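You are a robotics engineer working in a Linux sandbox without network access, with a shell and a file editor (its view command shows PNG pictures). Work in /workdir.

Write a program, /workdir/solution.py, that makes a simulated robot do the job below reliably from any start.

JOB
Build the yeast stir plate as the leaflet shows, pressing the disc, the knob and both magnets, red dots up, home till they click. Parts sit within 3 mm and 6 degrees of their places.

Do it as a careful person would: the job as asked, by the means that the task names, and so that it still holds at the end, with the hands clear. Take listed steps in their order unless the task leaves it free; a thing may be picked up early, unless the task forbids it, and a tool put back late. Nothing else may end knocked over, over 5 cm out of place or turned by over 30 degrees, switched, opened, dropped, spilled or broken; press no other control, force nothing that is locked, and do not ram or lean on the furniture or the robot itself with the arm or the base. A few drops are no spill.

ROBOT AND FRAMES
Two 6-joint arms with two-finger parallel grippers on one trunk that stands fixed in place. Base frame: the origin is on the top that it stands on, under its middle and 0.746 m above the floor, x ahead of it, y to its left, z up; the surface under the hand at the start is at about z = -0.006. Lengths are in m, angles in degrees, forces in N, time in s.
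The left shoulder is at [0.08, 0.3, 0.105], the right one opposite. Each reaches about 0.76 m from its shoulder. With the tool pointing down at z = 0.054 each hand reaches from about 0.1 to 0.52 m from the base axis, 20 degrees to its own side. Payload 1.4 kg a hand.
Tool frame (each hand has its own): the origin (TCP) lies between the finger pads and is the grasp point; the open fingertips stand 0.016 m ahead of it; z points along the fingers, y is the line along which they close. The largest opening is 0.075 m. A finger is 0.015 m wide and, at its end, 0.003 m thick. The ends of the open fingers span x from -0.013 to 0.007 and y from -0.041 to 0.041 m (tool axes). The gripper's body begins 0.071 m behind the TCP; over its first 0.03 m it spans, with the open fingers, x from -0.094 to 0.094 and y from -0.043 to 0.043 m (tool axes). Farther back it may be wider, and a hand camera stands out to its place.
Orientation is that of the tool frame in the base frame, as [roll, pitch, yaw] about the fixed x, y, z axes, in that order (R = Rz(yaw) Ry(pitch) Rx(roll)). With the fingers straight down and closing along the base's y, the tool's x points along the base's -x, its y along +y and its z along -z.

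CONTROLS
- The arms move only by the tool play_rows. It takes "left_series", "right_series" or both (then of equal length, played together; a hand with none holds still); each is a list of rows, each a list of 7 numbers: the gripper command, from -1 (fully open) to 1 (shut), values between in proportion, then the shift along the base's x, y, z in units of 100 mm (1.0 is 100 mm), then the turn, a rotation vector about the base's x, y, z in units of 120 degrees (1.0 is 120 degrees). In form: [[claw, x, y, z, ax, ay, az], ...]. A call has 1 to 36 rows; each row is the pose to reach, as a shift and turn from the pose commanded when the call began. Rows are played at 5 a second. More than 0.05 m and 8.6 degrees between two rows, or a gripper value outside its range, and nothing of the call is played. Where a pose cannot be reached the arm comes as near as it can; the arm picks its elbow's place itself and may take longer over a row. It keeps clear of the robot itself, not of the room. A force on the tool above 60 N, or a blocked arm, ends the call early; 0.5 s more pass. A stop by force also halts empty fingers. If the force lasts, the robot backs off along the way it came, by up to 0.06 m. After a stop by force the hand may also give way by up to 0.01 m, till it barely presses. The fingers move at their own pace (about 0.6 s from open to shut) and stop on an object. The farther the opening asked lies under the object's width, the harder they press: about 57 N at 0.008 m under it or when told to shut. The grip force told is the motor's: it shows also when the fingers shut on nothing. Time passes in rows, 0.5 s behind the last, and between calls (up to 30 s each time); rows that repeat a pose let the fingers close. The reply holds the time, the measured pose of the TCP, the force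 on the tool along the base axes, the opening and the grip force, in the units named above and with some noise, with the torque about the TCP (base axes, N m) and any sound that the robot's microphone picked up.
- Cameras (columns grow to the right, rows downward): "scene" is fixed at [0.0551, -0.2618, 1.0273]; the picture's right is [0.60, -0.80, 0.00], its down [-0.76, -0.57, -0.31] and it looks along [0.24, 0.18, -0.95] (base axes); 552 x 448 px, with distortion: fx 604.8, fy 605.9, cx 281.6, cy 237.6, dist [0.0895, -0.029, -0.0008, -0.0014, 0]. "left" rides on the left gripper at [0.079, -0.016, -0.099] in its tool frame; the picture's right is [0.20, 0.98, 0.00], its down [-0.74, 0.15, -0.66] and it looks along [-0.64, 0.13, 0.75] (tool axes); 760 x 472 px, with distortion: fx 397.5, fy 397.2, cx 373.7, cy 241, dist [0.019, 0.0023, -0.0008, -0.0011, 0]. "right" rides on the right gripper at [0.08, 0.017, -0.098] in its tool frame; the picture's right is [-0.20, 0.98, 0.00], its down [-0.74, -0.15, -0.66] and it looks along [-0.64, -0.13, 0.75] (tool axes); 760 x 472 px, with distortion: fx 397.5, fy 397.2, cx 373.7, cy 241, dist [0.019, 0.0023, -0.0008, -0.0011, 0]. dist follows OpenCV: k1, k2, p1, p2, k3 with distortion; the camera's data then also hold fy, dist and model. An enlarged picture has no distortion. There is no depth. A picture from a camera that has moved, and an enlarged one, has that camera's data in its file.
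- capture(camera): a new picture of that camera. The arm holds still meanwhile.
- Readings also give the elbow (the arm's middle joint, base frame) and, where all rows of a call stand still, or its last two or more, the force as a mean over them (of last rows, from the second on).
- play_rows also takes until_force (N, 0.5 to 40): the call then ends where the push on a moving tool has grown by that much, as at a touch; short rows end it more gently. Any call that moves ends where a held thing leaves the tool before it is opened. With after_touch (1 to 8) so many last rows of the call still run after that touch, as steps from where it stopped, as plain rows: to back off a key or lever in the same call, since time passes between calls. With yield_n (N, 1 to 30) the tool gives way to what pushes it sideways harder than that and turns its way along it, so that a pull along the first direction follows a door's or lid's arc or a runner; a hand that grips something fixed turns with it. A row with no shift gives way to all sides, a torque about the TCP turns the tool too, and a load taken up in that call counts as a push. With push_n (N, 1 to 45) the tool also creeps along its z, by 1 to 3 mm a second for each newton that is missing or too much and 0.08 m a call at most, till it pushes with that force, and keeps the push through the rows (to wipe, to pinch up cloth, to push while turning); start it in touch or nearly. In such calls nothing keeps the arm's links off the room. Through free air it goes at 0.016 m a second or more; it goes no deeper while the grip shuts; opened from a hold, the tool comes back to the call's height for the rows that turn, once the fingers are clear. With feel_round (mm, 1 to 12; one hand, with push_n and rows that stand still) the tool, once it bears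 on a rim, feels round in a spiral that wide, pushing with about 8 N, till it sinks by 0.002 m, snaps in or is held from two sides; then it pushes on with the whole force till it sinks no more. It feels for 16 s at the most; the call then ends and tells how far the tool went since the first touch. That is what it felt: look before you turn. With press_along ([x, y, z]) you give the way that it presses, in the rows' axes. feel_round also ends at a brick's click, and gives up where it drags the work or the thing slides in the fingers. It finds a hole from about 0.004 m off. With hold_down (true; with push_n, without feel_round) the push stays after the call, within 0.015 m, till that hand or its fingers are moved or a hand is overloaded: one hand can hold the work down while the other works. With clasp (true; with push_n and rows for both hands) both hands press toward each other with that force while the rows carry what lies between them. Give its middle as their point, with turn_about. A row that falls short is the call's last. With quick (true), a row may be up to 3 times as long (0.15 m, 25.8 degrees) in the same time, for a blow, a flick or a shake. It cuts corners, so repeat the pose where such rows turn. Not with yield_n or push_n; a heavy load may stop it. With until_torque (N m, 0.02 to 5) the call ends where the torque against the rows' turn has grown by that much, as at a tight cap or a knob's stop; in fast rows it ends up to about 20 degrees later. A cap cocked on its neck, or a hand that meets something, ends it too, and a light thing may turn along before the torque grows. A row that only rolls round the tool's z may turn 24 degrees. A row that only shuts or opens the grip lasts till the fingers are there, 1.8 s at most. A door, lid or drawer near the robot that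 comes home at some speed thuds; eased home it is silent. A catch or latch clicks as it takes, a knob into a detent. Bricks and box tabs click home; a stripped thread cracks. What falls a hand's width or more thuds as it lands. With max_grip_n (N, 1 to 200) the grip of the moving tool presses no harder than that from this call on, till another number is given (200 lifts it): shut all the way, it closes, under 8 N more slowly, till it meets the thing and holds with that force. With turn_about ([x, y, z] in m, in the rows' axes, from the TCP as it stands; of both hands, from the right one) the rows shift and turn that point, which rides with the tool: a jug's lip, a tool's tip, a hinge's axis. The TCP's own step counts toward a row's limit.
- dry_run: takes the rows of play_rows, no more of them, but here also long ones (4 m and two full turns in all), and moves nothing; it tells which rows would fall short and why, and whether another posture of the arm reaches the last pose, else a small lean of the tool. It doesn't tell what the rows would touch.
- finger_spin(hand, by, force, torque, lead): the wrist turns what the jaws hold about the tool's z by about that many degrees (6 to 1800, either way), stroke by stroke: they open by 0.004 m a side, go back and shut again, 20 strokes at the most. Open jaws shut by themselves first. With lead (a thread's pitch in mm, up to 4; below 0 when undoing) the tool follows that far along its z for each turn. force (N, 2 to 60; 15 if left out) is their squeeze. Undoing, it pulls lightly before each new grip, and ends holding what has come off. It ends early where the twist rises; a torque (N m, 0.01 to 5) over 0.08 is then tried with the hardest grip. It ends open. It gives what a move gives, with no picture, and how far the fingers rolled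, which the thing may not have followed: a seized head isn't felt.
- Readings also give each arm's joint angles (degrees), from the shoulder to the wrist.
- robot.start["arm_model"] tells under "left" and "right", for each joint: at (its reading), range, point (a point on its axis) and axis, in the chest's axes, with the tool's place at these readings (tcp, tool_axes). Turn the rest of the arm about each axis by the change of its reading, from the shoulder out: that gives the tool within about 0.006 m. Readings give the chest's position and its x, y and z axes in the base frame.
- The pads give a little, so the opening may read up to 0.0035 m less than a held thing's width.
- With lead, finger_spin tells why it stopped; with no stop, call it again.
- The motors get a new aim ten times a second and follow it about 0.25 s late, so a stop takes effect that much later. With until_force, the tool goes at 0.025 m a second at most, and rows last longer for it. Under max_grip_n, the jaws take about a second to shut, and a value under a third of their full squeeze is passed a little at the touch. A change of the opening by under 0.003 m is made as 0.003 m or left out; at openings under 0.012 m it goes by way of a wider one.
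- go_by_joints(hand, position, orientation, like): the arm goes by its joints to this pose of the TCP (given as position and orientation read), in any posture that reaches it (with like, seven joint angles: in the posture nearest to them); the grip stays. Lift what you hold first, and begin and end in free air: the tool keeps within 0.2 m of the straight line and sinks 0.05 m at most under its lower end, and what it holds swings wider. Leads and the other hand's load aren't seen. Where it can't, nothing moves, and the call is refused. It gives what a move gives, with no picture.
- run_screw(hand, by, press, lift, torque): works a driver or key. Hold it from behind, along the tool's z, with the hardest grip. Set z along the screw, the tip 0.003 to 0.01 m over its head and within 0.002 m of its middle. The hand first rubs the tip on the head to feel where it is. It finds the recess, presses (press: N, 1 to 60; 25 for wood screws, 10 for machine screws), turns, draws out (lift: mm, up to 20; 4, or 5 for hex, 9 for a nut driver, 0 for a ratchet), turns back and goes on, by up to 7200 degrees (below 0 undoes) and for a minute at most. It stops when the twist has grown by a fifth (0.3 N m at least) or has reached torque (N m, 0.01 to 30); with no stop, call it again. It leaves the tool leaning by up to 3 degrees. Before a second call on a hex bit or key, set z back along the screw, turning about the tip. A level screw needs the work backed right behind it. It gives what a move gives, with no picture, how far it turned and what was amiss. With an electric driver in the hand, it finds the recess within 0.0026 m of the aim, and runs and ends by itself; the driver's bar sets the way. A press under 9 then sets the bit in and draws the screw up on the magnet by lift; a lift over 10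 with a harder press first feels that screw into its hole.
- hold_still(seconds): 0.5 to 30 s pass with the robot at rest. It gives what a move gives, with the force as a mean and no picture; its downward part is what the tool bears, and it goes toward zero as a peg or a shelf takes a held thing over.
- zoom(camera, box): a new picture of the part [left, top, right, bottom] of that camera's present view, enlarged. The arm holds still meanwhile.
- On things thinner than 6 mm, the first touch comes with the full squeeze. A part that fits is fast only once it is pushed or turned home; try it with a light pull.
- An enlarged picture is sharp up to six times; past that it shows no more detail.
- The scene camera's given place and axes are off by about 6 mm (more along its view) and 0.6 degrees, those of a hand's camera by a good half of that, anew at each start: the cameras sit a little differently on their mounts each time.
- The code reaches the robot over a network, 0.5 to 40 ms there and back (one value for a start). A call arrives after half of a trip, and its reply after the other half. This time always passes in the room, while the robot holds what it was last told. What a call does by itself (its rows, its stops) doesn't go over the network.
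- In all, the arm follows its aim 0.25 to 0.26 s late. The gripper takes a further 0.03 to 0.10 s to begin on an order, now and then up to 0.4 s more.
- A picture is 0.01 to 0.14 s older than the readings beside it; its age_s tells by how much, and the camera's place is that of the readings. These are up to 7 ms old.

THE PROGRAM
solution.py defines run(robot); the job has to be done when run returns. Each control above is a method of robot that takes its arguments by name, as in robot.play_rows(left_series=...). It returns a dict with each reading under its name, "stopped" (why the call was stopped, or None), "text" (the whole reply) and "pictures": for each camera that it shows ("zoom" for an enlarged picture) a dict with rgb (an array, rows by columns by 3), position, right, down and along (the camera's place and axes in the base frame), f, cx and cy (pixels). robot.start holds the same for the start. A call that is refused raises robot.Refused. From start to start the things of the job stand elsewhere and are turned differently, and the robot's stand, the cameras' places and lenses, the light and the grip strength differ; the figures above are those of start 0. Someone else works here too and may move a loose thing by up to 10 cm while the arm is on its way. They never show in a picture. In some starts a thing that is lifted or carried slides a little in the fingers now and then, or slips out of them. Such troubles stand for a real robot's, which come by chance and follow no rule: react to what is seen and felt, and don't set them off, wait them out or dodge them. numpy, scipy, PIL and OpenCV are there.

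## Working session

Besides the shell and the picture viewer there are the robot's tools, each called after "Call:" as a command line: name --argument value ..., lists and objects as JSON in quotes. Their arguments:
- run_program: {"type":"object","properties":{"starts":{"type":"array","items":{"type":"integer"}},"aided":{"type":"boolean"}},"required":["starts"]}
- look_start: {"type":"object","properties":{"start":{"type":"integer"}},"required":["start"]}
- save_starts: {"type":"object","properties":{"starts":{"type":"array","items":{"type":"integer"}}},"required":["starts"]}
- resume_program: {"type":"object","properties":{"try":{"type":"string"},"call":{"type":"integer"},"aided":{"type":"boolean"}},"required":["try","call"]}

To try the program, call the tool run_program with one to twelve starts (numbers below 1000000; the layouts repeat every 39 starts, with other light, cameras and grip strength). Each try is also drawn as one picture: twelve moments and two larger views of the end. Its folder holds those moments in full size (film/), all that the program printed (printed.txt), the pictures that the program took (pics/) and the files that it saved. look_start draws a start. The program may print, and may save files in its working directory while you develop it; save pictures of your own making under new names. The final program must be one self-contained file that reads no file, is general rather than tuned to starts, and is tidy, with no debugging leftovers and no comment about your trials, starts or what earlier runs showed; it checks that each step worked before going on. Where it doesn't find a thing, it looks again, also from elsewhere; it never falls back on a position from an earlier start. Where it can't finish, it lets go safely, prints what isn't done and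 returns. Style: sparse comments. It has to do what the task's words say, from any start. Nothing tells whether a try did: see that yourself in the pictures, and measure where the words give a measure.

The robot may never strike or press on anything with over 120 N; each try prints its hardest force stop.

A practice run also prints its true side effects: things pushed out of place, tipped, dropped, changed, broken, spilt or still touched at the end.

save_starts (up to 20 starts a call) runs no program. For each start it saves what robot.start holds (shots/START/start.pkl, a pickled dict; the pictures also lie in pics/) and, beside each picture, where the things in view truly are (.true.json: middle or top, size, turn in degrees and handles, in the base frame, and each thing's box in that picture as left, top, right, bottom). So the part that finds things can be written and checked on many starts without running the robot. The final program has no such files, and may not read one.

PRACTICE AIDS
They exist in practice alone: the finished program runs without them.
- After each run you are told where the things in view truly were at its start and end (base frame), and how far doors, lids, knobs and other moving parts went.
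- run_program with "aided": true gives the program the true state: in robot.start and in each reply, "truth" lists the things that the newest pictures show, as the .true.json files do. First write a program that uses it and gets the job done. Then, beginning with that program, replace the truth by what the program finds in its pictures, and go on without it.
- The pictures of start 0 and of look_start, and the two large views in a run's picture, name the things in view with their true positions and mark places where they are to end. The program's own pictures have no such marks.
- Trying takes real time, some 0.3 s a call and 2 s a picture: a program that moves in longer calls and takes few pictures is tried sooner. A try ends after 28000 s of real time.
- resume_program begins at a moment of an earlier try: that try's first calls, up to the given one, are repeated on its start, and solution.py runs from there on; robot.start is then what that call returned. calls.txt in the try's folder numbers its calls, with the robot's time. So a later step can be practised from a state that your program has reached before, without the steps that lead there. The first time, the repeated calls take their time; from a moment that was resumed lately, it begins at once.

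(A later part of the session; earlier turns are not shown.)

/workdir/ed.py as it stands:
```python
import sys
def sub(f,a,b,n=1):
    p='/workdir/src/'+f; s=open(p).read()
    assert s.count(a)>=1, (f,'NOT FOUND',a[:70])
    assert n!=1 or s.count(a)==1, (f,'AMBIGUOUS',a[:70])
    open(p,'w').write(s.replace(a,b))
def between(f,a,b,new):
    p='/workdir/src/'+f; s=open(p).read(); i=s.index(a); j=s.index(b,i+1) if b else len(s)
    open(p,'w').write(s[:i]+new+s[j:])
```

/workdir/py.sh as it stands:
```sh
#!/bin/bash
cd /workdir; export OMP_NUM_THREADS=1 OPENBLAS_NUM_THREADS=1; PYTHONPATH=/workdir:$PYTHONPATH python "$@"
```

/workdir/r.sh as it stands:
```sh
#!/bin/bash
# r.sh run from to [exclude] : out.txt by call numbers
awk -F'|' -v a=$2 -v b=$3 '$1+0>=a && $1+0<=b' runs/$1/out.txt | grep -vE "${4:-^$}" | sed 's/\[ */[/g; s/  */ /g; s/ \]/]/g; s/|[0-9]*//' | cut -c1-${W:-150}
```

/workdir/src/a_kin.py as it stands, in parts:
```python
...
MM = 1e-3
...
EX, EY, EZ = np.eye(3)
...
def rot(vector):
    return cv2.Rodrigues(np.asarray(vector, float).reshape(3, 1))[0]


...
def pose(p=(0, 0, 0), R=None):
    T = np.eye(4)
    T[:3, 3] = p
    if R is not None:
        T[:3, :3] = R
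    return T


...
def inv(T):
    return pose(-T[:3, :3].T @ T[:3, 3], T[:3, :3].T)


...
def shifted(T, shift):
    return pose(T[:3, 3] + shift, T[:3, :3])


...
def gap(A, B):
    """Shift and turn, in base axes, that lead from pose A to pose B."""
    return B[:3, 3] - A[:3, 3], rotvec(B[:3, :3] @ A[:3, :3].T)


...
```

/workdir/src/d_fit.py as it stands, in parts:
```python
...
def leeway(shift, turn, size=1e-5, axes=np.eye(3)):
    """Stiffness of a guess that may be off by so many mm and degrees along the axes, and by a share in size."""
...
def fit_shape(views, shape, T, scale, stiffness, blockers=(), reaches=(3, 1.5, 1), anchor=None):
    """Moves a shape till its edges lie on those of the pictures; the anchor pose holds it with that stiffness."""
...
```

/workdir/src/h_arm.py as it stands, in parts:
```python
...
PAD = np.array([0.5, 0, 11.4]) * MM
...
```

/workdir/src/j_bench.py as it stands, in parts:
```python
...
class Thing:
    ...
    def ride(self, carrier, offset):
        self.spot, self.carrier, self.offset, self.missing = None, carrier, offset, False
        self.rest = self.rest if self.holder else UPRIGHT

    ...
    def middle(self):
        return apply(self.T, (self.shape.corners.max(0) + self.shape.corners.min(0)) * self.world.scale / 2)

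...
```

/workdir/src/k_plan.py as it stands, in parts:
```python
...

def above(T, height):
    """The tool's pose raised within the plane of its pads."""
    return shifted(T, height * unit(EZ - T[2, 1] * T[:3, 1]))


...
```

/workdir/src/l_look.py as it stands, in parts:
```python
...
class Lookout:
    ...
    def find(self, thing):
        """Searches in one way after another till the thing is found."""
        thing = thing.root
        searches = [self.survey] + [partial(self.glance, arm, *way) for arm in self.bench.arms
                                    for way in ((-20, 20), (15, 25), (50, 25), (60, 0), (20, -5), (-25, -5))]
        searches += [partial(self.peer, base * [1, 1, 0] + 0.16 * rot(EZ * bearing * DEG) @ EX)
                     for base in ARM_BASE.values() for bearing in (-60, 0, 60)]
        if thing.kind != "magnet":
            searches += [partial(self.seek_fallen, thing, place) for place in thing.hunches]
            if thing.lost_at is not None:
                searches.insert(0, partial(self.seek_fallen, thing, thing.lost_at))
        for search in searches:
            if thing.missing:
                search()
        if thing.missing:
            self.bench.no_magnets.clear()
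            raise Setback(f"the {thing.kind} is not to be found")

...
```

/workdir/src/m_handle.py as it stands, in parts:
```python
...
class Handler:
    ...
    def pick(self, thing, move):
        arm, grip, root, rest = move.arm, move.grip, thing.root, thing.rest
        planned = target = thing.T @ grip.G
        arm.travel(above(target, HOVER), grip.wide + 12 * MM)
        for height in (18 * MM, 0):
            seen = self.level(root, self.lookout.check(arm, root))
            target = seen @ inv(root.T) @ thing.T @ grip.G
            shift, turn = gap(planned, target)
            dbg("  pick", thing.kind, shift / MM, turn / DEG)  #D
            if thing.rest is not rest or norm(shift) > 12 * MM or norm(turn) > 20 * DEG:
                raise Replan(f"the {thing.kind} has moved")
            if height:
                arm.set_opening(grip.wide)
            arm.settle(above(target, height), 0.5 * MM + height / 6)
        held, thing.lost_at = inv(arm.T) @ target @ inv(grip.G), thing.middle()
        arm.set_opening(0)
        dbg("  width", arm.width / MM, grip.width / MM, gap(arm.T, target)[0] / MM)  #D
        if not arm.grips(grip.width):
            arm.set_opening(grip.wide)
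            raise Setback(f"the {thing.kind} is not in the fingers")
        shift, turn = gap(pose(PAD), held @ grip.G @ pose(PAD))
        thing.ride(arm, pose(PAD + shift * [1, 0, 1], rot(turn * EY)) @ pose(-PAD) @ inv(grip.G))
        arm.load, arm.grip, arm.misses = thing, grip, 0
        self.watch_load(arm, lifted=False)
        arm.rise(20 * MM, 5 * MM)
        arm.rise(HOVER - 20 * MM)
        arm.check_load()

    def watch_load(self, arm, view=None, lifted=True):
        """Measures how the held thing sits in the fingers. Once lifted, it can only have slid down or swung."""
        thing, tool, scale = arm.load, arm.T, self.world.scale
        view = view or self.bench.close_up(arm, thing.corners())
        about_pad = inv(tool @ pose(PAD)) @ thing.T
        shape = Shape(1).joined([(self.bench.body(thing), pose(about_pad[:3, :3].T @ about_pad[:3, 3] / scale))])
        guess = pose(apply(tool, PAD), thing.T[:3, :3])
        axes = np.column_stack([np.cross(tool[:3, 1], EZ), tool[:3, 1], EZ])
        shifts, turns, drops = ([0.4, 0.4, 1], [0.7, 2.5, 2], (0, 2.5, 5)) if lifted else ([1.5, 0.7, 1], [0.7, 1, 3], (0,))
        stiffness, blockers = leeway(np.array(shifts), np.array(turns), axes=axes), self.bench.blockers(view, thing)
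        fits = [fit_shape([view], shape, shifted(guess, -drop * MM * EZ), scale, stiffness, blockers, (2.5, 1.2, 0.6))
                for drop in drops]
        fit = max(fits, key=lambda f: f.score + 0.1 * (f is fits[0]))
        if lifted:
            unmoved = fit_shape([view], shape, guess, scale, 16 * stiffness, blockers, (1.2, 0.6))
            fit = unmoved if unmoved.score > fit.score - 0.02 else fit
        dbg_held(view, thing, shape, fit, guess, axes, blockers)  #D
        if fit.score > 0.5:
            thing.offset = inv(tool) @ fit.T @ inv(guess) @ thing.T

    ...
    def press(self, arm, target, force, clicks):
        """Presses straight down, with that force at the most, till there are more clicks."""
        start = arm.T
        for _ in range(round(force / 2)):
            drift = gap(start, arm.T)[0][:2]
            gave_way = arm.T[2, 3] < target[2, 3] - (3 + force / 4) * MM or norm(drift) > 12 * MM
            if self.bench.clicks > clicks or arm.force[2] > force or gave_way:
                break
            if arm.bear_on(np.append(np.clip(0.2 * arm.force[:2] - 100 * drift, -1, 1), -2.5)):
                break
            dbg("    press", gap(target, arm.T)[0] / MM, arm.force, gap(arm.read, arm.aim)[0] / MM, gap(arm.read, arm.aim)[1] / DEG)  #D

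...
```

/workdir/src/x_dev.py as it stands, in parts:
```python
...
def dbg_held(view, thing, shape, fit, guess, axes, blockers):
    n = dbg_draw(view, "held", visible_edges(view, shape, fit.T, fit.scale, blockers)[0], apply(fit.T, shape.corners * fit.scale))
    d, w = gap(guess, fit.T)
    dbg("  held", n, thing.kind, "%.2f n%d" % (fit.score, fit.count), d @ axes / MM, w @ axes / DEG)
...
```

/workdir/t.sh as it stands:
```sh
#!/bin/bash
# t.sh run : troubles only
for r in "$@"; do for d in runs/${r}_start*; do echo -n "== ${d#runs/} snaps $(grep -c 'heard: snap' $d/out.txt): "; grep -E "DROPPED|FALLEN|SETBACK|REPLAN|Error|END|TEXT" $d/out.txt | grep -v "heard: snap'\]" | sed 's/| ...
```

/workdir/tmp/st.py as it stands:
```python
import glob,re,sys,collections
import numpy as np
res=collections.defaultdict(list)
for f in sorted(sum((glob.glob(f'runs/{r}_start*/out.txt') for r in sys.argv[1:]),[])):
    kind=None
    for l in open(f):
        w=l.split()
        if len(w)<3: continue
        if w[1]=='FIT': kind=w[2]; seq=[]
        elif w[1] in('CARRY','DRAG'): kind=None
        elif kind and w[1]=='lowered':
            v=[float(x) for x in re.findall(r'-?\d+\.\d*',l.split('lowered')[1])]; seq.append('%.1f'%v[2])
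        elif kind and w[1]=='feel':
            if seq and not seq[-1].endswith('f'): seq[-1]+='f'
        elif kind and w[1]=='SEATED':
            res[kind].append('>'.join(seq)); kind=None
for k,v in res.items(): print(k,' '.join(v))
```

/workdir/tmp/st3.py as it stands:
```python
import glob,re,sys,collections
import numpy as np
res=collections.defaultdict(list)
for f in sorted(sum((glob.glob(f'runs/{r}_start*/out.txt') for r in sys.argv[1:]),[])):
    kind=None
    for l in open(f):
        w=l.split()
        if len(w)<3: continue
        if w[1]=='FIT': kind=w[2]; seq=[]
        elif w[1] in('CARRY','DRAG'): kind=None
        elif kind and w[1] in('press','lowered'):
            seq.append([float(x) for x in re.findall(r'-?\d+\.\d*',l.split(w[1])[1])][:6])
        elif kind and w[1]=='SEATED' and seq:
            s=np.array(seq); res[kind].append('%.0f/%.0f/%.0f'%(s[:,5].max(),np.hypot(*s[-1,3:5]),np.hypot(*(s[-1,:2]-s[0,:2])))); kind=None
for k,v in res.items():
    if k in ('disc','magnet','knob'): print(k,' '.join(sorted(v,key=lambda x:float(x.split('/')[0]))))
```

View /workdir/tmp/m.jpg

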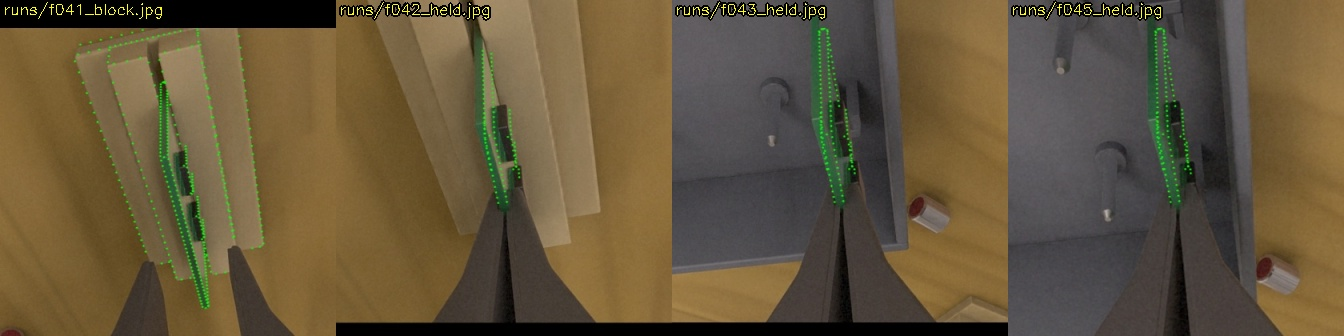

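```bash
cd /workdir && W=100 ./r.sh 043_start91 550 612 "arrived|^[0-9]* register|state|low |feel|held|fit f" | sed 's/press//' | cut -d']' -f1,2 | tr '\n' ';'; cat > tmp/e1.py <<'EOF'
from ed import *
sub('m_handle.py','''        shift, turn = gap(pose(PAD), held @ grip.G @ pose(PAD))
        thing.ride(arm, pose(PAD + shift * [1, 0, 1], rot(turn * EY)) @ pose(-PAD) @ inv(grip.G))
''','''        thing.ride(arm, squared(held, grip))
''')
sub('k_plan.py','''def above(T, height):''','''def squared(held, grip):
    """A pose in the tool's frame, as the pads centre and align it."""
    shift, turn = gap(pose(PAD), held @ grip.G @ pose(PAD))
    return pose(PAD + shift * [1, 0, 1], rot(turn * EY)) @ pose(-PAD) @ inv(grip.G)


def above(T, height):''')
between('m_handle.py','        shifts, turns, drops =','        dbg_held(','''        square = tool @ squared(thing.offset, arm.grip) @ inv(thing.T) @ guess
        shifts, turns, steps = ([0.4, 0.4, 1], [0.7, 2.5, 2], (0 * EZ, -2.5 * EZ, -5 * EZ)) if lifted \\
            else ([1.5, 0.7, 1], [0.7, 1, 2], (0 * EY, EY, -EY))
        stiffness, blockers = leeway(np.array(shifts), np.array(turns), axes=axes), self.bench.blockers(view, thing)
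        fits = [(fit_shape([view], shape, shifted(square, axes @ step * MM), scale, stiffness, blockers, reaches), -0.1 * (step[2] < 0))
                for step in steps for reaches in ((2.5, 1.2, 0.6), (1, 0.6))]
        fits.append((fit_shape([view], shape, guess, scale, 16 * stiffness, blockers, (1.2, 0.6)), 0.02 * lifted))
        fit = max(fits, key=lambda pair: pair[0].score + pair[1])[0]
''')
sub('l_look.py','''for place in thing.hunches]''','''for place in thing.hunches + last_seen]''')
sub('l_look.py','''        thing = thing.root
        searches = [''','''        thing = thing.root
        last_seen = [thing.middle()] if thing.on_table else []
        searches = [''')
sub('m_handle.py','(3 + force / 4) * MM or','(3 + force / 4) * MM * arm.stretch or')
EOF
./py.sh tmp/e1.py; ./build.sh dev; cat > tmp/st4.py <<'EOF'
import glob,re,sys,collections
res=collections.defaultdict(list)
for f in sorted(sum((glob.glob(f'runs/{r}_start*/out.txt') for r in sys.argv[1:]),[])):
    for l in open(f):
        w=l.split()
        if len(w)>4 and w[1]=='held': res[w[3]].append((float(w[4]),f[5:-8].replace('_start','/')+':'+w[2]))
for k,v in res.items():
    v.sort(); print(k,len(v),'median',v[len(v)//2][0],' '.join('%.2f %s'%x for x in v[:7]))
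EOF
python tmp/st4.py 039 040 041
```

```text
560 lowered [0.2 -0.03 -0.58] [-1.2 0. 5.9;561  [-0.29 0.17 -1.13] [-0.1 0.2 7.3;562  [-0.3 -0.23 -1.52] [0. -0.3 10.;563  [-0.5 -0.52 -2.22] [-1.4 0.3 11.7;564  [-0.89 0.17 -2.59] [-2. 0.5 13.;565  [-0.99 0.36 -3.58] [-2.1 -0.3 17.1;566  [-1.59 0.46 -3.86] [-1.6 -0.8 18.7;567  [-2.1 -0.23 -4.63] [-1.2 -0.8 20.4;568  [-4.02 -1.32 -6.97] [-1.5 -0.1 22.9;569  [-4.72 -1.13 -8.21] [-1.4 -0.5 24.7;570  [-5.44 -1.73 -12.23] [-1.8 0.1 26.2;573 released 6.0 -0.438 [-6.37 -0.69 -15.53];577 SEATED knob [-0.13 -0.11 0.24] [-0.28 -0.53 0.02;577 TRUTH knob(0.4,-92.7 z31.8 yaw29 tilt0);590 lowered [0.44 0.36 0.02] [1.9 1.3 4.1;591  [0.33 0.16 -0.8] [0.3 0.7 5.6;592  [0.24 0.36 -1.49] [0.8 -0.3 6.9;593  [0.14 0.36 -1.97] [-2. -0.5 9.;594  [0.04 -0.23 -2.45] [0. 0.4 12.9;595  [-0.25 0.26 -2.95] [-1.2 -0.9 12.5;596  [-0.64 -0.12 -3.6] [-2. -0.5 15.2;597  [-1.24 0.07 -4.02] [-1.2 -0.2 19.2;598  [-1.62 -0.03 -4.76] [-1.4 -1. 19.7;599  [-2.81 -0.91 -6.68] [-1.4 -0.3 22.5;600  [-3.11 -0.82 -7.29] [-0.1 1.9 24.9;601  [-3.89 -0.61 -11.1] [-2. -0.3 24.1;602  [-4.2 -0.72 -12.43] [-1.2 -0.6 27.7;603  [-3.88 -0.61 -12.88] [-3.7 -0.9 29.2;604  [-4.19 -0.81 -13.58] [-0.7 0.7 31.6;605 TEXT ['heard: snap'];605  [-4.69 -0.52 -14.8] [-0.8 -0.5 34.2;610 SEATED knob [-0.08 0.21 -0.68] [-0.2 -0.08 0.;610 TRUTH knob(0.4,-92.7 z30.7 yaw29 tilt0);2814 solution.py
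board 144 median 0.9 0.74 041/117:f053 0.77 041/93:f052 0.78 041/96:f060 0.78 041/97:f055 0.79 039/55:f048 0.79 041/117:f049 0.79 041/89:f044
fan 135 median 0.94 0.61 039/43:f046 0.85 041/93:f063 0.86 041/89:f055 0.86 041/93:f065 0.87 039/58:f055 0.87 041/117:f062 0.87 041/117:f064
disc 124 median 0.98 0.90 041/117:f082 0.91 041/117:f080 0.92 041/117:f084 0.93 041/117:f078 0.93 041/117:f086 0.94 039/45:f063 0.94 039/45:f065
magnet 453 median 0.95 0.00 041/117:f100 0.59 041/96:f133 0.61 039/54:f079 0.63 040/88:f134 0.64 041/93:f091 0.65 039/58:f122 0.65 040/88:f135
top 132 median 0.88 0.77 039/45:f144 0.79 039/44:f135 0.79 041/92:f146 0.80 040/83:f131 0.81 039/45:f143 0.81 040/81:f147 0.81 040/85:f149
knob 118 median 0.93 0.59 039/45:f190 0.86 039/49:f187 0.89 039/45:f200 0.89 039/55:f168 0.89 041/93:f176 0.89 041/93:f181 0.89 041/96:f183
case 10 median 0.77 0.73 039/57:f047 0.74 041/120:f033 0.74 041/96:f053 0.76 040/87:f039 0.76 041/120:f032 0.77 041/96:f052 0.78 039/57:f046
```

Call:
run_program --starts '[121,127,128,129,131,132,133,134,135,136,156,157]' --aided true

```text
start 121: the program ran to its end; ended at 512 s after 493 calls; force stops 0; side effects: none; picture: runs/044_start121/film.png
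truly, at the start (base frame, m): stir plate case middle [0.282, -0.18, 0.019], turned 35.0 degrees; speed board middle [0.372, 0.045, 0.018], turned -96.0 degrees; fan middle [0.454, -0.047, 0.006], turned -112.0 degrees; stir plate top middle [0.375, -0.409, 0.005], turned 31.0 degrees; magnet disc middle [0.245, 0.153, 0.001], turned 1.0 degrees; magnet middle [0.301, -0.048, 0.001], turned -10.0 degrees; magnet middle [0.474, 0.108, 0.001], turned -32.0 degrees; speed knob middle [0.434, -0.164, 0.004], turned 118.0 degrees; slotted block middle [0.372, 0.045, 0.003], turned -96.0 degrees; leaflet middle [0.621, -0.111, 0.118], turned -88.0 degrees
truly, at the end (base frame, m): stir plate case middle [0.282, -0.18, 0.019], turned 35.0 degrees; speed board middle [0.242, -0.124, 0.018], turned -144.0 degrees; fan middle [0.269, -0.161, 0.016], turned -145.0 degrees; stir plate top middle [0.268, -0.161, 0.047], turned 35.0 degrees; magnet middle [0.257, -0.169, 0.036], turned -54.0 degrees; speed knob middle [0.319, -0.233, 0.034], turned 149.0 degrees; slotted block middle [0.371, 0.045, 0.003], turned -96.0 degrees
The stir plate is built.

start 127: the program ran to its end; ended at 612 s after 571 calls; force stops 0; side effects: none; picture: runs/044_start127/film.png
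truly, at the start (base frame, m): stir plate case middle [0.266, -0.135, 0.024], turned -99.0 degrees; speed board middle [0.222, 0.004, 0.023], turned -81.0 degrees; fan middle [0.166, 0.237, 0.01], turned 76.0 degrees; stir plate top middle [0.27, -0.362, 0.009], turned 105.0 degrees; magnet disc middle [0.194, 0.133, 0.005], turned 163.0 degrees; magnet middle [0.397, 0.008, 0.005], turned -14.0 degrees; magnet middle [0.291, 0.045, 0.005], turned 53.0 degrees; speed knob middle [0.337, -0.518, 0.008], turned -118.0 degrees; leaflet middle [0.593, -0.16, 0.134], turned -77.0 degrees; slotted block middle [0.222, 0.004, 0.007], turned -81.0 degrees; dried wort tub middle [0.597, 0.592, 0.071], turned -87.0 degrees
truly, at the end (base frame, m): stir plate case middle [0.266, -0.135, 0.024], turned -99.0 degrees; stir plate top middle [0.29, -0.138, 0.053], turned 171.0 degrees; speed knob middle [0.199, -0.124, 0.039], turned 151.0 degrees; slotted block middle [0.222, 0.005, 0.007], turned -82.0 degrees; dried wort tub middle [0.597, 0.592, 0.071], turned -87.0 degrees
The stir plate is built.

start 128: the program ran to its end; ended at 595 s after 536 calls; force stops 0; side effects: none; picture: runs/044_start128/film.png
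truly, at the start (base frame, m): stir plate case middle [0.267, -0.107, 0.02], turned 99.0 degrees; speed board middle [0.376, 0.058, 0.019], turned -60.0 degrees; fan middle [0.263, 0.184, 0.007], turned -1.0 degrees; stir plate top middle [0.395, -0.315, 0.005], turned 67.0 degrees; magnet disc middle [0.461, -0.112, 0.001], turned 49.0 degrees; magnet middle [0.287, 0.003, 0.0], turned 9.0 degrees; magnet middle [0.444, 0.095, 0.0], turned 14.0 degrees; speed knob middle [0.321, -0.469, 0.004], turned 108.0 degrees; slotted block middle [0.376, 0.058, 0.003], turned -60.0 degrees; leaflet middle [0.644, -0.121, 0.133], turned -88.0 degrees; dried wort tub middle [0.622, 0.62, 0.069], turned -84.0 degrees
truly, at the end (base frame, m): stir plate case middle [0.267, -0.107, 0.02], turned 99.0 degrees; speed board middle [0.195, -0.117, 0.019], turned -81.0 degrees; fan middle [0.242, -0.11, 0.017], turned -172.0 degrees; stir plate top middle [0.242, -0.11, 0.05], turned 99.0 degrees; magnet middle [0.244, -0.124, 0.037], turned 9.0 degrees; magnet middle [0.24, -0.095, 0.037], turned -97.0 degrees; speed knob middle [0.335, -0.096, 0.035], turned -132.0 degrees; slotted block middle [0.375, 0.058, 0.003], turned -60.0 degrees
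The stir plate is built.

start 129: the program ran to its end; ended at 578 s after 535 calls; force stops 0; side effects: none; picture: runs/044_start129/film.png
truly, at the start (base frame, m): stir plate case middle [0.303, -0.135, 0.018], turned -73.0 degrees; speed board middle [0.421, -0.021, 0.017], turned -69.0 degrees; fan middle [0.141, 0.203, 0.005], turned 15.0 degrees; stir plate top middle [0.411, -0.307, 0.003], turned -23.0 degrees; magnet disc middle [0.396, 0.168, -0.001], turned -161.0 degrees; magnet middle [0.33, 0.141, -0.001], turned -104.0 degrees; magnet middle [0.386, 0.067, -0.001], turned 88.0 degrees; speed knob middle [0.313, -0.499, 0.003], turned 92.0 degrees; slotted block middle [0.421, -0.021, 0.001], turned -69.0 degrees; leaflet middle [0.622, 0.034, 0.131], turned -82.0 degrees; dried wort tub middle [0.578, 0.643, 0.067], turned -79.0 degrees
truly, at the end (base frame, m): stir plate case middle [0.303, -0.135, 0.018], turned -73.0 degrees; speed board middle [0.373, -0.112, 0.017], turned 108.0 degrees; stir plate top middle [0.328, -0.127, 0.048], turned -163.0 degrees; magnet middle [0.324, -0.114, 0.036], turned 123.0 degrees; speed knob middle [0.237, -0.156, 0.034], turned -30.0 degrees
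The stir plate is built.

start 131: the program ran to its end; ended at 642 s after 580 calls; force stops 0; side effects: none; picture: runs/044_start131/film.png
truly, at the start (base frame, m): stir plate case middle [0.169, -0.1, 0.019], turned -74.0 degrees; speed board middle [0.366, -0.083, 0.018], turned -117.0 degrees; fan middle [0.157, 0.057, 0.006], turned -149.0 degrees; stir plate top middle [0.242, -0.333, 0.004], turned -12.0 degrees; magnet disc middle [0.369, 0.082, 0.0], turned -70.0 degrees; magnet middle [0.457, -0.042, 0.0], turned 95.0 degrees; magnet middle [0.277, 0.135, 0.0], turned -15.0 degrees; speed knob middle [0.251, -0.462, 0.004], turned -173.0 degrees; leaflet middle [0.577, -0.25, 0.131], turned -110.0 degrees; slotted block middle [0.366, -0.083, 0.002], turned -117.0 degrees; dried wort tub middle [0.797, 0.409, 0.065], turned -104.0 degrees
truly, at the end (base frame, m): stir plate case middle [0.17, -0.098, 0.019], turned -74.0 degrees; speed board middle [0.237, -0.08, 0.018], turned -74.0 degrees; fan middle [0.193, -0.092, 0.016], turned -164.0 degrees; stir plate top middle [0.193, -0.092, 0.047], turned -164.0 degrees; magnet disc middle [0.193, -0.092, 0.028], turned -74.0 degrees; magnet middle [0.197, -0.106, 0.035], turned 45.0 degrees; speed knob middle [0.107, -0.117, 0.033], turned -4.0 degrees; slotted block middle [0.366, -0.083, 0.002], turned -117.0 degrees; leaflet middle [0.577, -0.25, 0.131], turned -110.0 degrees
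The stir plate is built.

start 132: the program ran to its end; ended at 577 s after 526 calls; force stops 0; side effects: none; picture: runs/044_start132/film.png
truly, at the start (base frame, m): stir plate case middle [0.16, -0.021, 0.023], turned 153.0 degrees; speed board middle [0.353, 0.043, 0.021], turned -109.0 degrees; fan middle [0.417, -0.071, 0.009], turned 165.0 degrees; stir plate top middle [0.252, -0.263, 0.007], turned 127.0 degrees; magnet disc middle [0.251, 0.187, 0.003], turned -17.0 degrees; magnet middle [0.215, 0.121, 0.003], turned 120.0 degrees; magnet middle [0.342, -0.048, 0.003], turned -82.0 degrees; speed knob middle [0.461, -0.328, 0.007], turned 72.0 degrees; slotted block middle [0.353, 0.043, 0.005], turned -109.0 degrees; leaflet middle [0.585, -0.083, 0.123], turned -90.0 degrees
truly, at the end (base frame, m): stir plate case middle [0.16, -0.023, 0.023], turned 153.0 degrees; speed board middle [0.127, -0.087, 0.021], turned 153.0 degrees; fan middle [0.15, -0.045, 0.019], turned 153.0 degrees; stir plate top middle [0.149, -0.045, 0.052], turned -27.0 degrees; magnet middle [0.163, -0.051, 0.04], turned -118.0 degrees; speed knob middle [0.191, 0.038, 0.038], turned -161.0 degrees; slotted block middle [0.352, 0.043, 0.005], turned -109.0 degrees
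The stir plate is built.

start 133: the program ran to its end; ended at 567 s after 508 calls; force stops 0; side effects: none; picture: runs/044_start133/film.png
truly, at the start (base frame, m): stir plate case middle [0.255, -0.137, 0.017], turned -57.0 degrees; speed board middle [0.465, -0.059, 0.016], turned -81.0 degrees; fan middle [0.389, 0.1, 0.004], turned 172.0 degrees; stir plate top middle [0.262, -0.349, 0.002], turned 42.0 degrees; magnet disc middle [0.261, 0.096, -0.002], turned 138.0 degrees; magnet middle [0.418, -0.074, -0.002], turned -8.0 degrees; magnet middle [0.372, 0.017, -0.002], turned 3.0 degrees; speed knob middle [0.514, -0.401, 0.001], turned 111.0 degrees; slotted block middle [0.465, -0.059, 0.0], turned -81.0 degrees; leaflet middle [0.64, -0.047, 0.116], turned -83.0 degrees; dried wort tub middle [0.687, 0.532, 0.068], turned -88.0 degrees
truly, at the end (base frame, m): stir plate case middle [0.255, -0.137, 0.017], turned -58.0 degrees; speed board middle [0.318, -0.097, 0.016], turned 122.0 degrees; stir plate top middle [0.277, -0.123, 0.047], turned -57.0 degrees; magnet middle [0.269, -0.111, 0.035], turned -148.0 degrees; magnet middle [0.285, -0.136, 0.035], turned -164.0 degrees; speed knob middle [0.196, -0.174, 0.033], turned 142.0 degrees
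The stir plate is built.

start 134: the program ran to its end; ended at 649 s after 648 calls; force stops 0; side effects: none; picture: runs/044_start134/film.png
truly, at the start (base frame, m): stir plate case middle [0.33, -0.138, 0.023], turned 126.0 degrees; speed board middle [0.402, 0.06, 0.021], turned -73.0 degrees; fan middle [0.124, -0.006, 0.008], turned -9.0 degrees; stir plate top middle [0.355, -0.346, 0.007], turned -178.0 degrees; magnet disc middle [0.359, 0.155, 0.002], turned 6.0 degrees; magnet middle [0.09, 0.165, 0.002], turned -56.0 degrees; magnet middle [0.349, 0.231, 0.002], turned -110.0 degrees; speed knob middle [0.534, -0.289, 0.006], turned 105.0 degrees; slotted block middle [0.402, 0.06, 0.004], turned -73.0 degrees; leaflet middle [0.598, -0.013, 0.126], turned -79.0 degrees; dried wort tub middle [0.594, 0.618, 0.076], turned -82.0 degrees
truly, at the end (base frame, m): stir plate case middle [0.33, -0.138, 0.023], turned 126.0 degrees; speed board middle [0.268, -0.184, 0.022], turned -55.0 degrees; stir plate top middle [0.309, -0.153, 0.054], turned -54.0 degrees; magnet disc middle [0.308, -0.154, 0.032], turned -55.0 degrees; magnet middle [0.299, -0.141, 0.041], turned -176.0 degrees; speed knob middle [0.388, -0.096, 0.039], turned -96.0 degrees; slotted block middle [0.402, 0.06, 0.004], turned -73.0 degrees
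The stir plate is built.

start 135: the program ran to its end; ended at 1027 s after 593 calls; force stops 0; side effects: none; picture: runs/044_start135/film.png
truly, at the start (base frame, m): stir plate case middle [0.489, 0.08, 0.02], turned 10.0 degrees; speed board middle [0.342, 0.041, 0.019], turned -16.0 degrees; fan middle [0.31, -0.095, 0.006], turned -117.0 degrees; stir plate top middle [0.68, -0.094, 0.004], turned 77.0 degrees; magnet disc middle [0.225, 0.118, 0.0], turned -31.0 degrees; magnet middle [0.471, -0.059, 0.0], turned 7.0 degrees; magnet middle [0.215, -0.12, 0.0], turned 106.0 degrees; speed knob middle [0.727, 0.043, 0.003], turned -145.0 degrees; slotted block middle [0.342, 0.041, 0.002], turned -16.0 degrees; leaflet middle [0.576, 0.346, 0.117], turned 1.0 degrees
truly, at the end (base frame, m): stir plate case middle [0.407, 0.135, 0.02], turned 70.0 degrees; speed board middle [0.339, 0.167, 0.03], turned -111.0 degrees; fan middle [0.31, -0.095, 0.006], turned -117.0 degrees; stir plate top middle [0.68, -0.094, 0.004], turned 77.0 degrees; magnet disc middle [0.225, 0.118, 0.0], turned -31.0 degrees; magnet middle [0.471, -0.059, 0.0], turned 7.0 degrees; magnet middle [0.215, -0.12, 0.0], turned 106.0 degrees; speed knob middle [0.727, 0.043, 0.003], turned -145.0 degrees; slotted block middle [0.342, 0.041, 0.002], turned -15.0 degrees; leaflet middle [0.576, 0.346, 0.117], turned 1.0 degrees
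Not done: board, fan, disc, magnet, magnet, top, knob still to be put in (the board is not to be found).

start 136: the program ran to its end; ended at 520 s after 477 calls; force stops 0; side effects: none; picture: runs/044_start136/film.png
truly, at the start (base frame, m): stir plate case middle [0.285, -0.205, 0.019], turned -74.0 degrees; speed board middle [0.285, -0.035, 0.018], turned -39.0 degrees; fan middle [0.181, -0.066, 0.006], turned -175.0 degrees; stir plate top middle [0.378, -0.397, 0.005], turned -178.0 degrees; magnet disc middle [0.131, 0.106, 0.001], turned 84.0 degrees; magnet middle [0.391, 0.009, 0.001], turned 156.0 degrees; magnet middle [0.291, 0.22, 0.001], turned 10.0 degrees; speed knob middle [0.464, -0.272, 0.004], turned -94.0 degrees; leaflet middle [0.586, -0.087, 0.127], turned -70.0 degrees; slotted block middle [0.285, -0.035, 0.003], turned -39.0 degrees; dried wort tub middle [0.552, 0.667, 0.071], turned -80.0 degrees
truly, at the end (base frame, m): stir plate case middle [0.285, -0.205, 0.019], turned -74.0 degrees; speed board middle [0.351, -0.185, 0.018], turned 106.0 degrees; fan middle [0.308, -0.198, 0.016], turned 106.0 degrees; stir plate top middle [0.309, -0.199, 0.047], turned 106.0 degrees; magnet middle [0.304, -0.185, 0.035], turned 122.0 degrees; speed knob middle [0.224, -0.223, 0.033], turned 115.0 degrees; slotted block middle [0.285, -0.035, 0.003], turned -39.0 degrees
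The stir plate is built.

start 156: the program ran to its end; ended at 600 s after 549 calls; force stops 0; side effects: none; picture: runs/044_start156/film.png
truly, at the start (base frame, m): stir plate case middle [0.297, -0.174, 0.019], turned -79.0 degrees; speed board middle [0.218, 0.037, 0.018], turned -109.0 degrees; fan middle [0.259, -0.06, 0.006], turned -34.0 degrees; stir plate top middle [0.401, -0.325, 0.004], turned -22.0 degrees; magnet disc middle [0.35, 0.171, 0.0], turned 162.0 degrees; magnet middle [0.419, -0.136, 0.0], turned 3.0 degrees; magnet middle [0.368, -0.002, 0.0], turned -71.0 degrees; speed knob middle [0.372, -0.46, 0.004], turned 28.0 degrees; leaflet middle [0.576, -0.078, 0.118], turned -86.0 degrees; dried wort tub middle [0.578, 0.565, 0.064], turned -83.0 degrees; slotted block middle [0.218, 0.037, 0.002], turned -109.0 degrees
truly, at the end (base frame, m): stir plate case middle [0.297, -0.174, 0.019], turned -79.0 degrees; stir plate top middle [0.321, -0.168, 0.047], turned -169.0 degrees; magnet middle [0.318, -0.156, 0.035], turned -109.0 degrees; speed knob middle [0.233, -0.186, 0.033], turned -94.0 degrees; slotted block middle [0.218, 0.037, 0.002], turned -109.0 degrees; dried wort tub middle [0.578, 0.565, 0.064], turned -83.0 degrees
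The stir plate is built.

start 157: the program ran to its end; ended at 573 s after 539 calls; force stops 0; side effects: none; picture: runs/044_start157/film.png
truly, at the start (base frame, m): stir plate case middle [0.284, -0.153, 0.017], turned -71.0 degrees; speed board middle [0.296, 0.041, 0.016], turned -96.0 degrees; fan middle [0.184, 0.002, 0.004], turned -22.0 degrees; stir plate top middle [0.434, -0.43, 0.002], turned 99.0 degrees; magnet disc middle [0.408, 0.11, -0.002], turned 103.0 degrees; magnet middle [0.429, -0.246, -0.002], turned 72.0 degrees; magnet middle [0.316, 0.168, -0.002], turned -145.0 degrees; speed knob middle [0.32, -0.362, 0.002], turned 84.0 degrees; slotted block middle [0.296, 0.041, 0.0], turned -96.0 degrees; leaflet middle [0.633, -0.005, 0.128], turned -82.0 degrees; dried wort tub middle [0.605, 0.632, 0.072], turned -84.0 degrees
truly, at the end (base frame, m): stir plate case middle [0.284, -0.153, 0.017], turned -71.0 degrees; speed board middle [0.353, -0.131, 0.016], turned -72.0 degrees; fan middle [0.308, -0.144, 0.014], turned 19.0 degrees; stir plate top middle [0.308, -0.145, 0.046], turned 109.0 degrees; magnet disc middle [0.308, -0.144, 0.026], turned 108.0 degrees; magnet middle [0.313, -0.158, 0.034], turned 112.0 degrees; speed knob middle [0.221, -0.174, 0.032], turned -3.0 degrees; slotted block middle [0.295, 0.041, 0.0], turned -96.0 degrees
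The stir plate is built.
```

```bash
cd /workdir && ./t.sh 044; python tmp/st3.py 044 | grep knob; python tmp/st4.py 044; python tmp/st.py 044 | grep -o "^[a-z]*\|[^ ]*f>[^ ]*" | tr '\n' ' '
```

```text
== 044_start121 snaps 4: 493 END cpu 44.667;
== 044_start127 snaps 4: 119 RP fan ?;571 END cpu 53.423;
== 044_start128 snaps 4: 536 END cpu 50.714;
== 044_start129 snaps 4: 535 END cpu 47.179;
== 044_start131 snaps 4: 266 RP magnet has moved;271 RP magnet ?;580 END cpu 56.428;
== 044_start132 snaps 4: 526 END cpu 47.519;
== 044_start133 snaps 4: 508 END cpu 48.854;
== 044_start134 snaps 4: 354 SB hand does not get to its place;648 END cpu 50.51;
== 044_start135 snaps 0: 147 SB board is not in its seat;165 FALLEN board 0.456 267.098 140.611 76.345;205 SB board is not to be found;223 FALLEN board 0.955 102.219 18.231 -18.111;263 SB board is not to be found;281 FALLEN board 0.531 309.095 119.71 85.032;281 SB no grip reaches board;299 FALLEN board 0.481 279.958 30.052 56.156;339 SB board is not to be found;357 FALLEN board 0.504 326.405 153.323 111.492;397 SB board is not to be found;415 FALLEN board 0.602 245.665 24.595 39.861;455 SB board is not to be found;473 FALLEN board 0.532 229.624 20.354 38.036;513 SB board is not to be found;531 FALLEN board 0.482 240.12 157.287 80.801;571 SB board is not to be found;593 END cpu 913.402;
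== 044_start136 snaps 4: 477 END cpu 45.07;
== 044_start156 snaps 4: 322 RP no red dot is to be seen;443 RP top ?;549 END cpu 53.704;
== 044_start157 snaps 4: 241 RP magnet ?;539 END cpu 48.073;
knob 6/1/1 8/1/1 11/2/0 12/1/1 13/1/1 17/2/1 18/1/1 21/1/1 23/1/1 27/3/4 28/0/2
board 46 median 0.9 0.77 044/127:f048 0.79 044/133:f053 0.81 044/135:f057 0.82 044/127:f044 0.83 044/128:f046 0.83 044/133:f051 0.83 044/134:f038
fan 39 median 0.94 0.82 044/128:f055 0.86 044/157:f049 0.89 044/129:f051 0.89 044/136:f061 0.89 044/156:f061 0.90 044/129:f053 0.90 044/131:f050
disc 45 median 0.98 0.95 044/156:f070 0.96 044/121:f061 0.96 044/127:f070 0.96 044/134:f058 0.96 044/134:f060 0.96 044/134:f062 0.96 044/157:f056
magnet 145 median 0.96 0.28 044/128:f117 0.50 044/128:f116 0.70 044/131:f146 0.71 044/157:f088 0.72 044/156:f097 0.73 044/157:f087 0.74 044/132:f083
top 39 median 0.89 0.81 044/131:f168 0.83 044/131:f170 0.83 044/136:f137 0.84 044/128:f139 0.85 044/127:f154 0.85 044/128:f137 0.86 044/136:f140
knob 36 median 0.93 0.87 044/131:f182 0.87 044/133:f165 0.87 044/157:f160 0.89 044/127:f176 0.90 044/121:f147 0.90 044/128:f148 0.90 044/134:f175
case 2 median 0.77 0.73 044/135:f050 0.77 044/135:f049
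board 19.8f>17.2 fan disc magnet 4.6f>-1.0 top knob 
```

```bash
cd /workdir && ls && W=150 ./r.sh 044_start135 60 160
```

```text
__pycache__
build.sh
dev.py
ds.py
ed.py
exp.sh
m.sh
mont.py
o.sh
pics
py.sh
r.sh
runs
s.sh
shots
solution.py
src
start0
t.sh
tmp
tr.py
60 low [0.5 -0.51 5.54] 4.421 [1.1 -0.1 0.6]
61 low [0.68 -0.32 5.05] 5.729 [-5.6 2.5 -1.3]
61 lowered [0.68 -0.32 5.05] [-5.6 2.5 -1.3]
64 released 18.0 0.016 [-1.45 -0.43 -11.07]
66 fit f051 case 0.78 n272 1.0
66 FIT board left 1.136 -0.0
67 arrived left [0.41 3.39 0.75] [0.23 -0.33 0.09]
68 fit f052 block 0.86 n315 0.496
68 pick board [-1.55 0.3 -0.02] [0. 0. 0.02]
71 fit f053 block 0.85 n303 0.484
71 pick board [-2.07 -0.67 0.31] [0. 0. -0.09]
77 width 0.8 1.676 [-0.31 0.01 -0.12]
78 held f054 board 0.93 n75 [0.22 -0.22 -0.37] [0.23 -0.14 0.23]
81 arrived left [-0.6 -0.48 0.55] [-0.08 -0.02 0.08]
82 held f055 board 0.93 n105 [-0.07 0.53 0.05] [-0.18 0.47 0.05]
83 fit f056 case 0.76 n335 1.0
88 held f057 board 0.81 n91 [0.12 0.02 0.43] [0.09 -0.12 -0.03]
88 fit f058 case 0.79 n200 [-0.52 -0.09 0.19]
88 line [-0.27 -0.05 -23.57] [0.08 -0.11 0.25]
88 TRUTH board(2.3,47.0 z28.7 yaw179 tilt0)
89 low [-0.45 0.53 22.1] 0.0 [1.2 -0.8 -0.7]
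90 low [0.34 0.07 21.76] 0.741 [0.2 -0.4 0.3]
91 low [0.51 0.57 20.46] 0.522 [-0.4 -0.3 0.2]
92 low [0.14 -0.22 20.35] 1.496 [2.4 -2. 1.7]
93 low [0.14 -0.02 20.27] 2.489 [0.3 0.7 1.1]
94 low [0.23 -0.01 20.16] 3.459 [0.1 -0.2 2.2]
95 low [0.13 0.08 20.07] 4.449 [-0.4 0.6 3.]
96 low [0.32 0.38 19.97] 5.429 [0.9 -0.4 4.9]
97 low [0.25 -0.3 19.76] 6.302 [1.1 0.2 5.4]
97 lowered [0.25 -0.3 19.76] [1.1 0.2 5.4]
98 feel [0.52 0.49 19.86] [0.1 -2. 4.5]
99 feel [0.13 -0. 19.74] [0.5 -0.5 4.8]
100 feel [-0.01 -1. 19.77] [-2.4 2.4 2.7]
101 feel [0.54 0.3 19.87] [-0.7 -0.3 2.9]
102 feel [0.6 0.89 19.85] [0.2 -2.3 5.]
103 feel [-0.1 0.11 19.6] [1.4 -0.6 3.8]
104 feel [0.19 -0.97 19.46] [-2.3 2.6 3.2]
105 feel [1.17 0.12 19.29] [-2.1 -0.3 4.]
106 feel [1.08 1.39 19.94] [1.3 -3.2 4.6]
107 feel [-0.4 -0.08 19.98] [0.2 -0.3 3.4]
108 feel [0.14 -1.16 19.1] [-3.1 3. 2.]
109 feel [1.37 0.41 19.51] [-2.4 -0.3 4.4]
110 feel [1.63 2.3 19.92] [0.9 -1.8 3.7]
111 feel [-1. -0.06 19.77] [0.8 0.1 4.3]
112 feel [-0.25 -1.53 19.08] [-1.6 1.4 2.9]
113 feel [1.46 0.71 19.41] [-2.4 -0.5 4.3]
114 feel [1.6 2.89 19.81] [1. -1.8 4.2]
115 feel [-2.48 -0.09 19.5] [1.6 0.3 3.5]
116 feel [-1.58 -2.06 18.74] [-1.8 1.5 3.2]
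117 feel [1.09 0.77 19.37] [-2.5 -1.3 5.]
118 feel [0.12 2.37 19.51] [0.5 -4.8 7.7]
119 feel [-2. 0.05 19.05] [1.1 -0.3 6.3]
120 feel [-0.53 -1.12 18.11] [1.1 0.3 7.4]
121 feel [1.06 0.91 18.63] [-1.8 -2.4 7.6]
122 feel [0.41 2.31 18.89] [-1.2 -3.4 11.8]
123 feel [-1.93 0.59 18.41] [-0.5 0.4 6.5]
124 feel [-0.31 -0.88 17.51] [-3.7 2.1 7.]
126 low [-0. -0.09 17.6] 1.591 [-1.2 -1.4 10.8]
127 low [0.1 -0.09 17.5] 3.29 [-0.6 -2.6 12.4]
128 low [0.09 -0.09 17.3] 4.891 [-0.7 -4.6 16.6]
129 low [-0.25 0.33 17.25] 6.64 [-2.2 -1.4 14.1]
129 lowered [-0.25 0.33 17.25] [-2.2 -1.4 14.1]
132 released 18.0 0.124 [1.15 0.7 -12.16]
135 fit f059 case 0.67 n421 1.0
136 SEATED board [0.42 -0.23 2.13] [0.22 -0.4 1.03] False
136 TRUTH board(6.5,46.5 z5.7 yaw179 tilt26)
136 fit f060 board 0.45 n71 0.451
137 arrived left [-1.14 -0.69 0.09] [0.07 -0.02 -0.37]
138 fit f061 case 0.65 n313 0.905
140 fit f062 case 0.65 n312 0.905
141 SEATED board [0.02 0.21 -0.13] [-0.47 0.03 0.34] False
141 TRUTH board(6.5,46.5 z5.7 yaw179 tilt26)
141 fit f063 board 0.37 n32 0.8
142 arrived left [-0.98 -0.46 -0.66] [0.41 -0.12 0.26]
143 arrived right [-1.3 -1.08 0.92] [-0.08 0.1 -0.02]
144 fit f064 case 0.61 n346 1.0
146 fit f065 case 0.60 n341 1.0
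147 SEATED board [0.07 0. -0.09] [-0.63 0.35 -0.92] False
147 TRUTH board(6.5,46.4 z5.7 yaw179 tilt26)
147 fit f066 board 0.28 n44 0.867
147 SETBACK the board is not in its seat
150 arrived right [-0.12 -0.41 -1.01] [0.08 -0.14 -0.01]
159 register scene
159 fit f067 case 0.76 n451 1.0
159 fit f068 top 0.91 n293 1.0
159 fit f069 fan 0.84 n250 0.824
159 fit f070 block 0.89 n212 0.0
159 fit f071 disc 0.95 n171 1.0
159 fit f072 knob 0.90 n128 1.0
159 magnet f073 [0.48 -0.05] k 1 0.96 rival 0.91 lying 0.96 up 0.28
159 magnet f074 [0.22 -0.12] k 11 0.95 rival 0.75 lying 0.95 up 0.29
159 state s=1.048 z=-8.1 case(-0,10,1) top(6,15,1) fan(6,6,2) block(2,7,1) board:- disc(-1,5,2) knob(3,17,-0) magnet(5,11,3) magnet(7,3,3)
160 arrived left [-1.02 1.4 0.49] [0.21 -0.21 -0.29]
```

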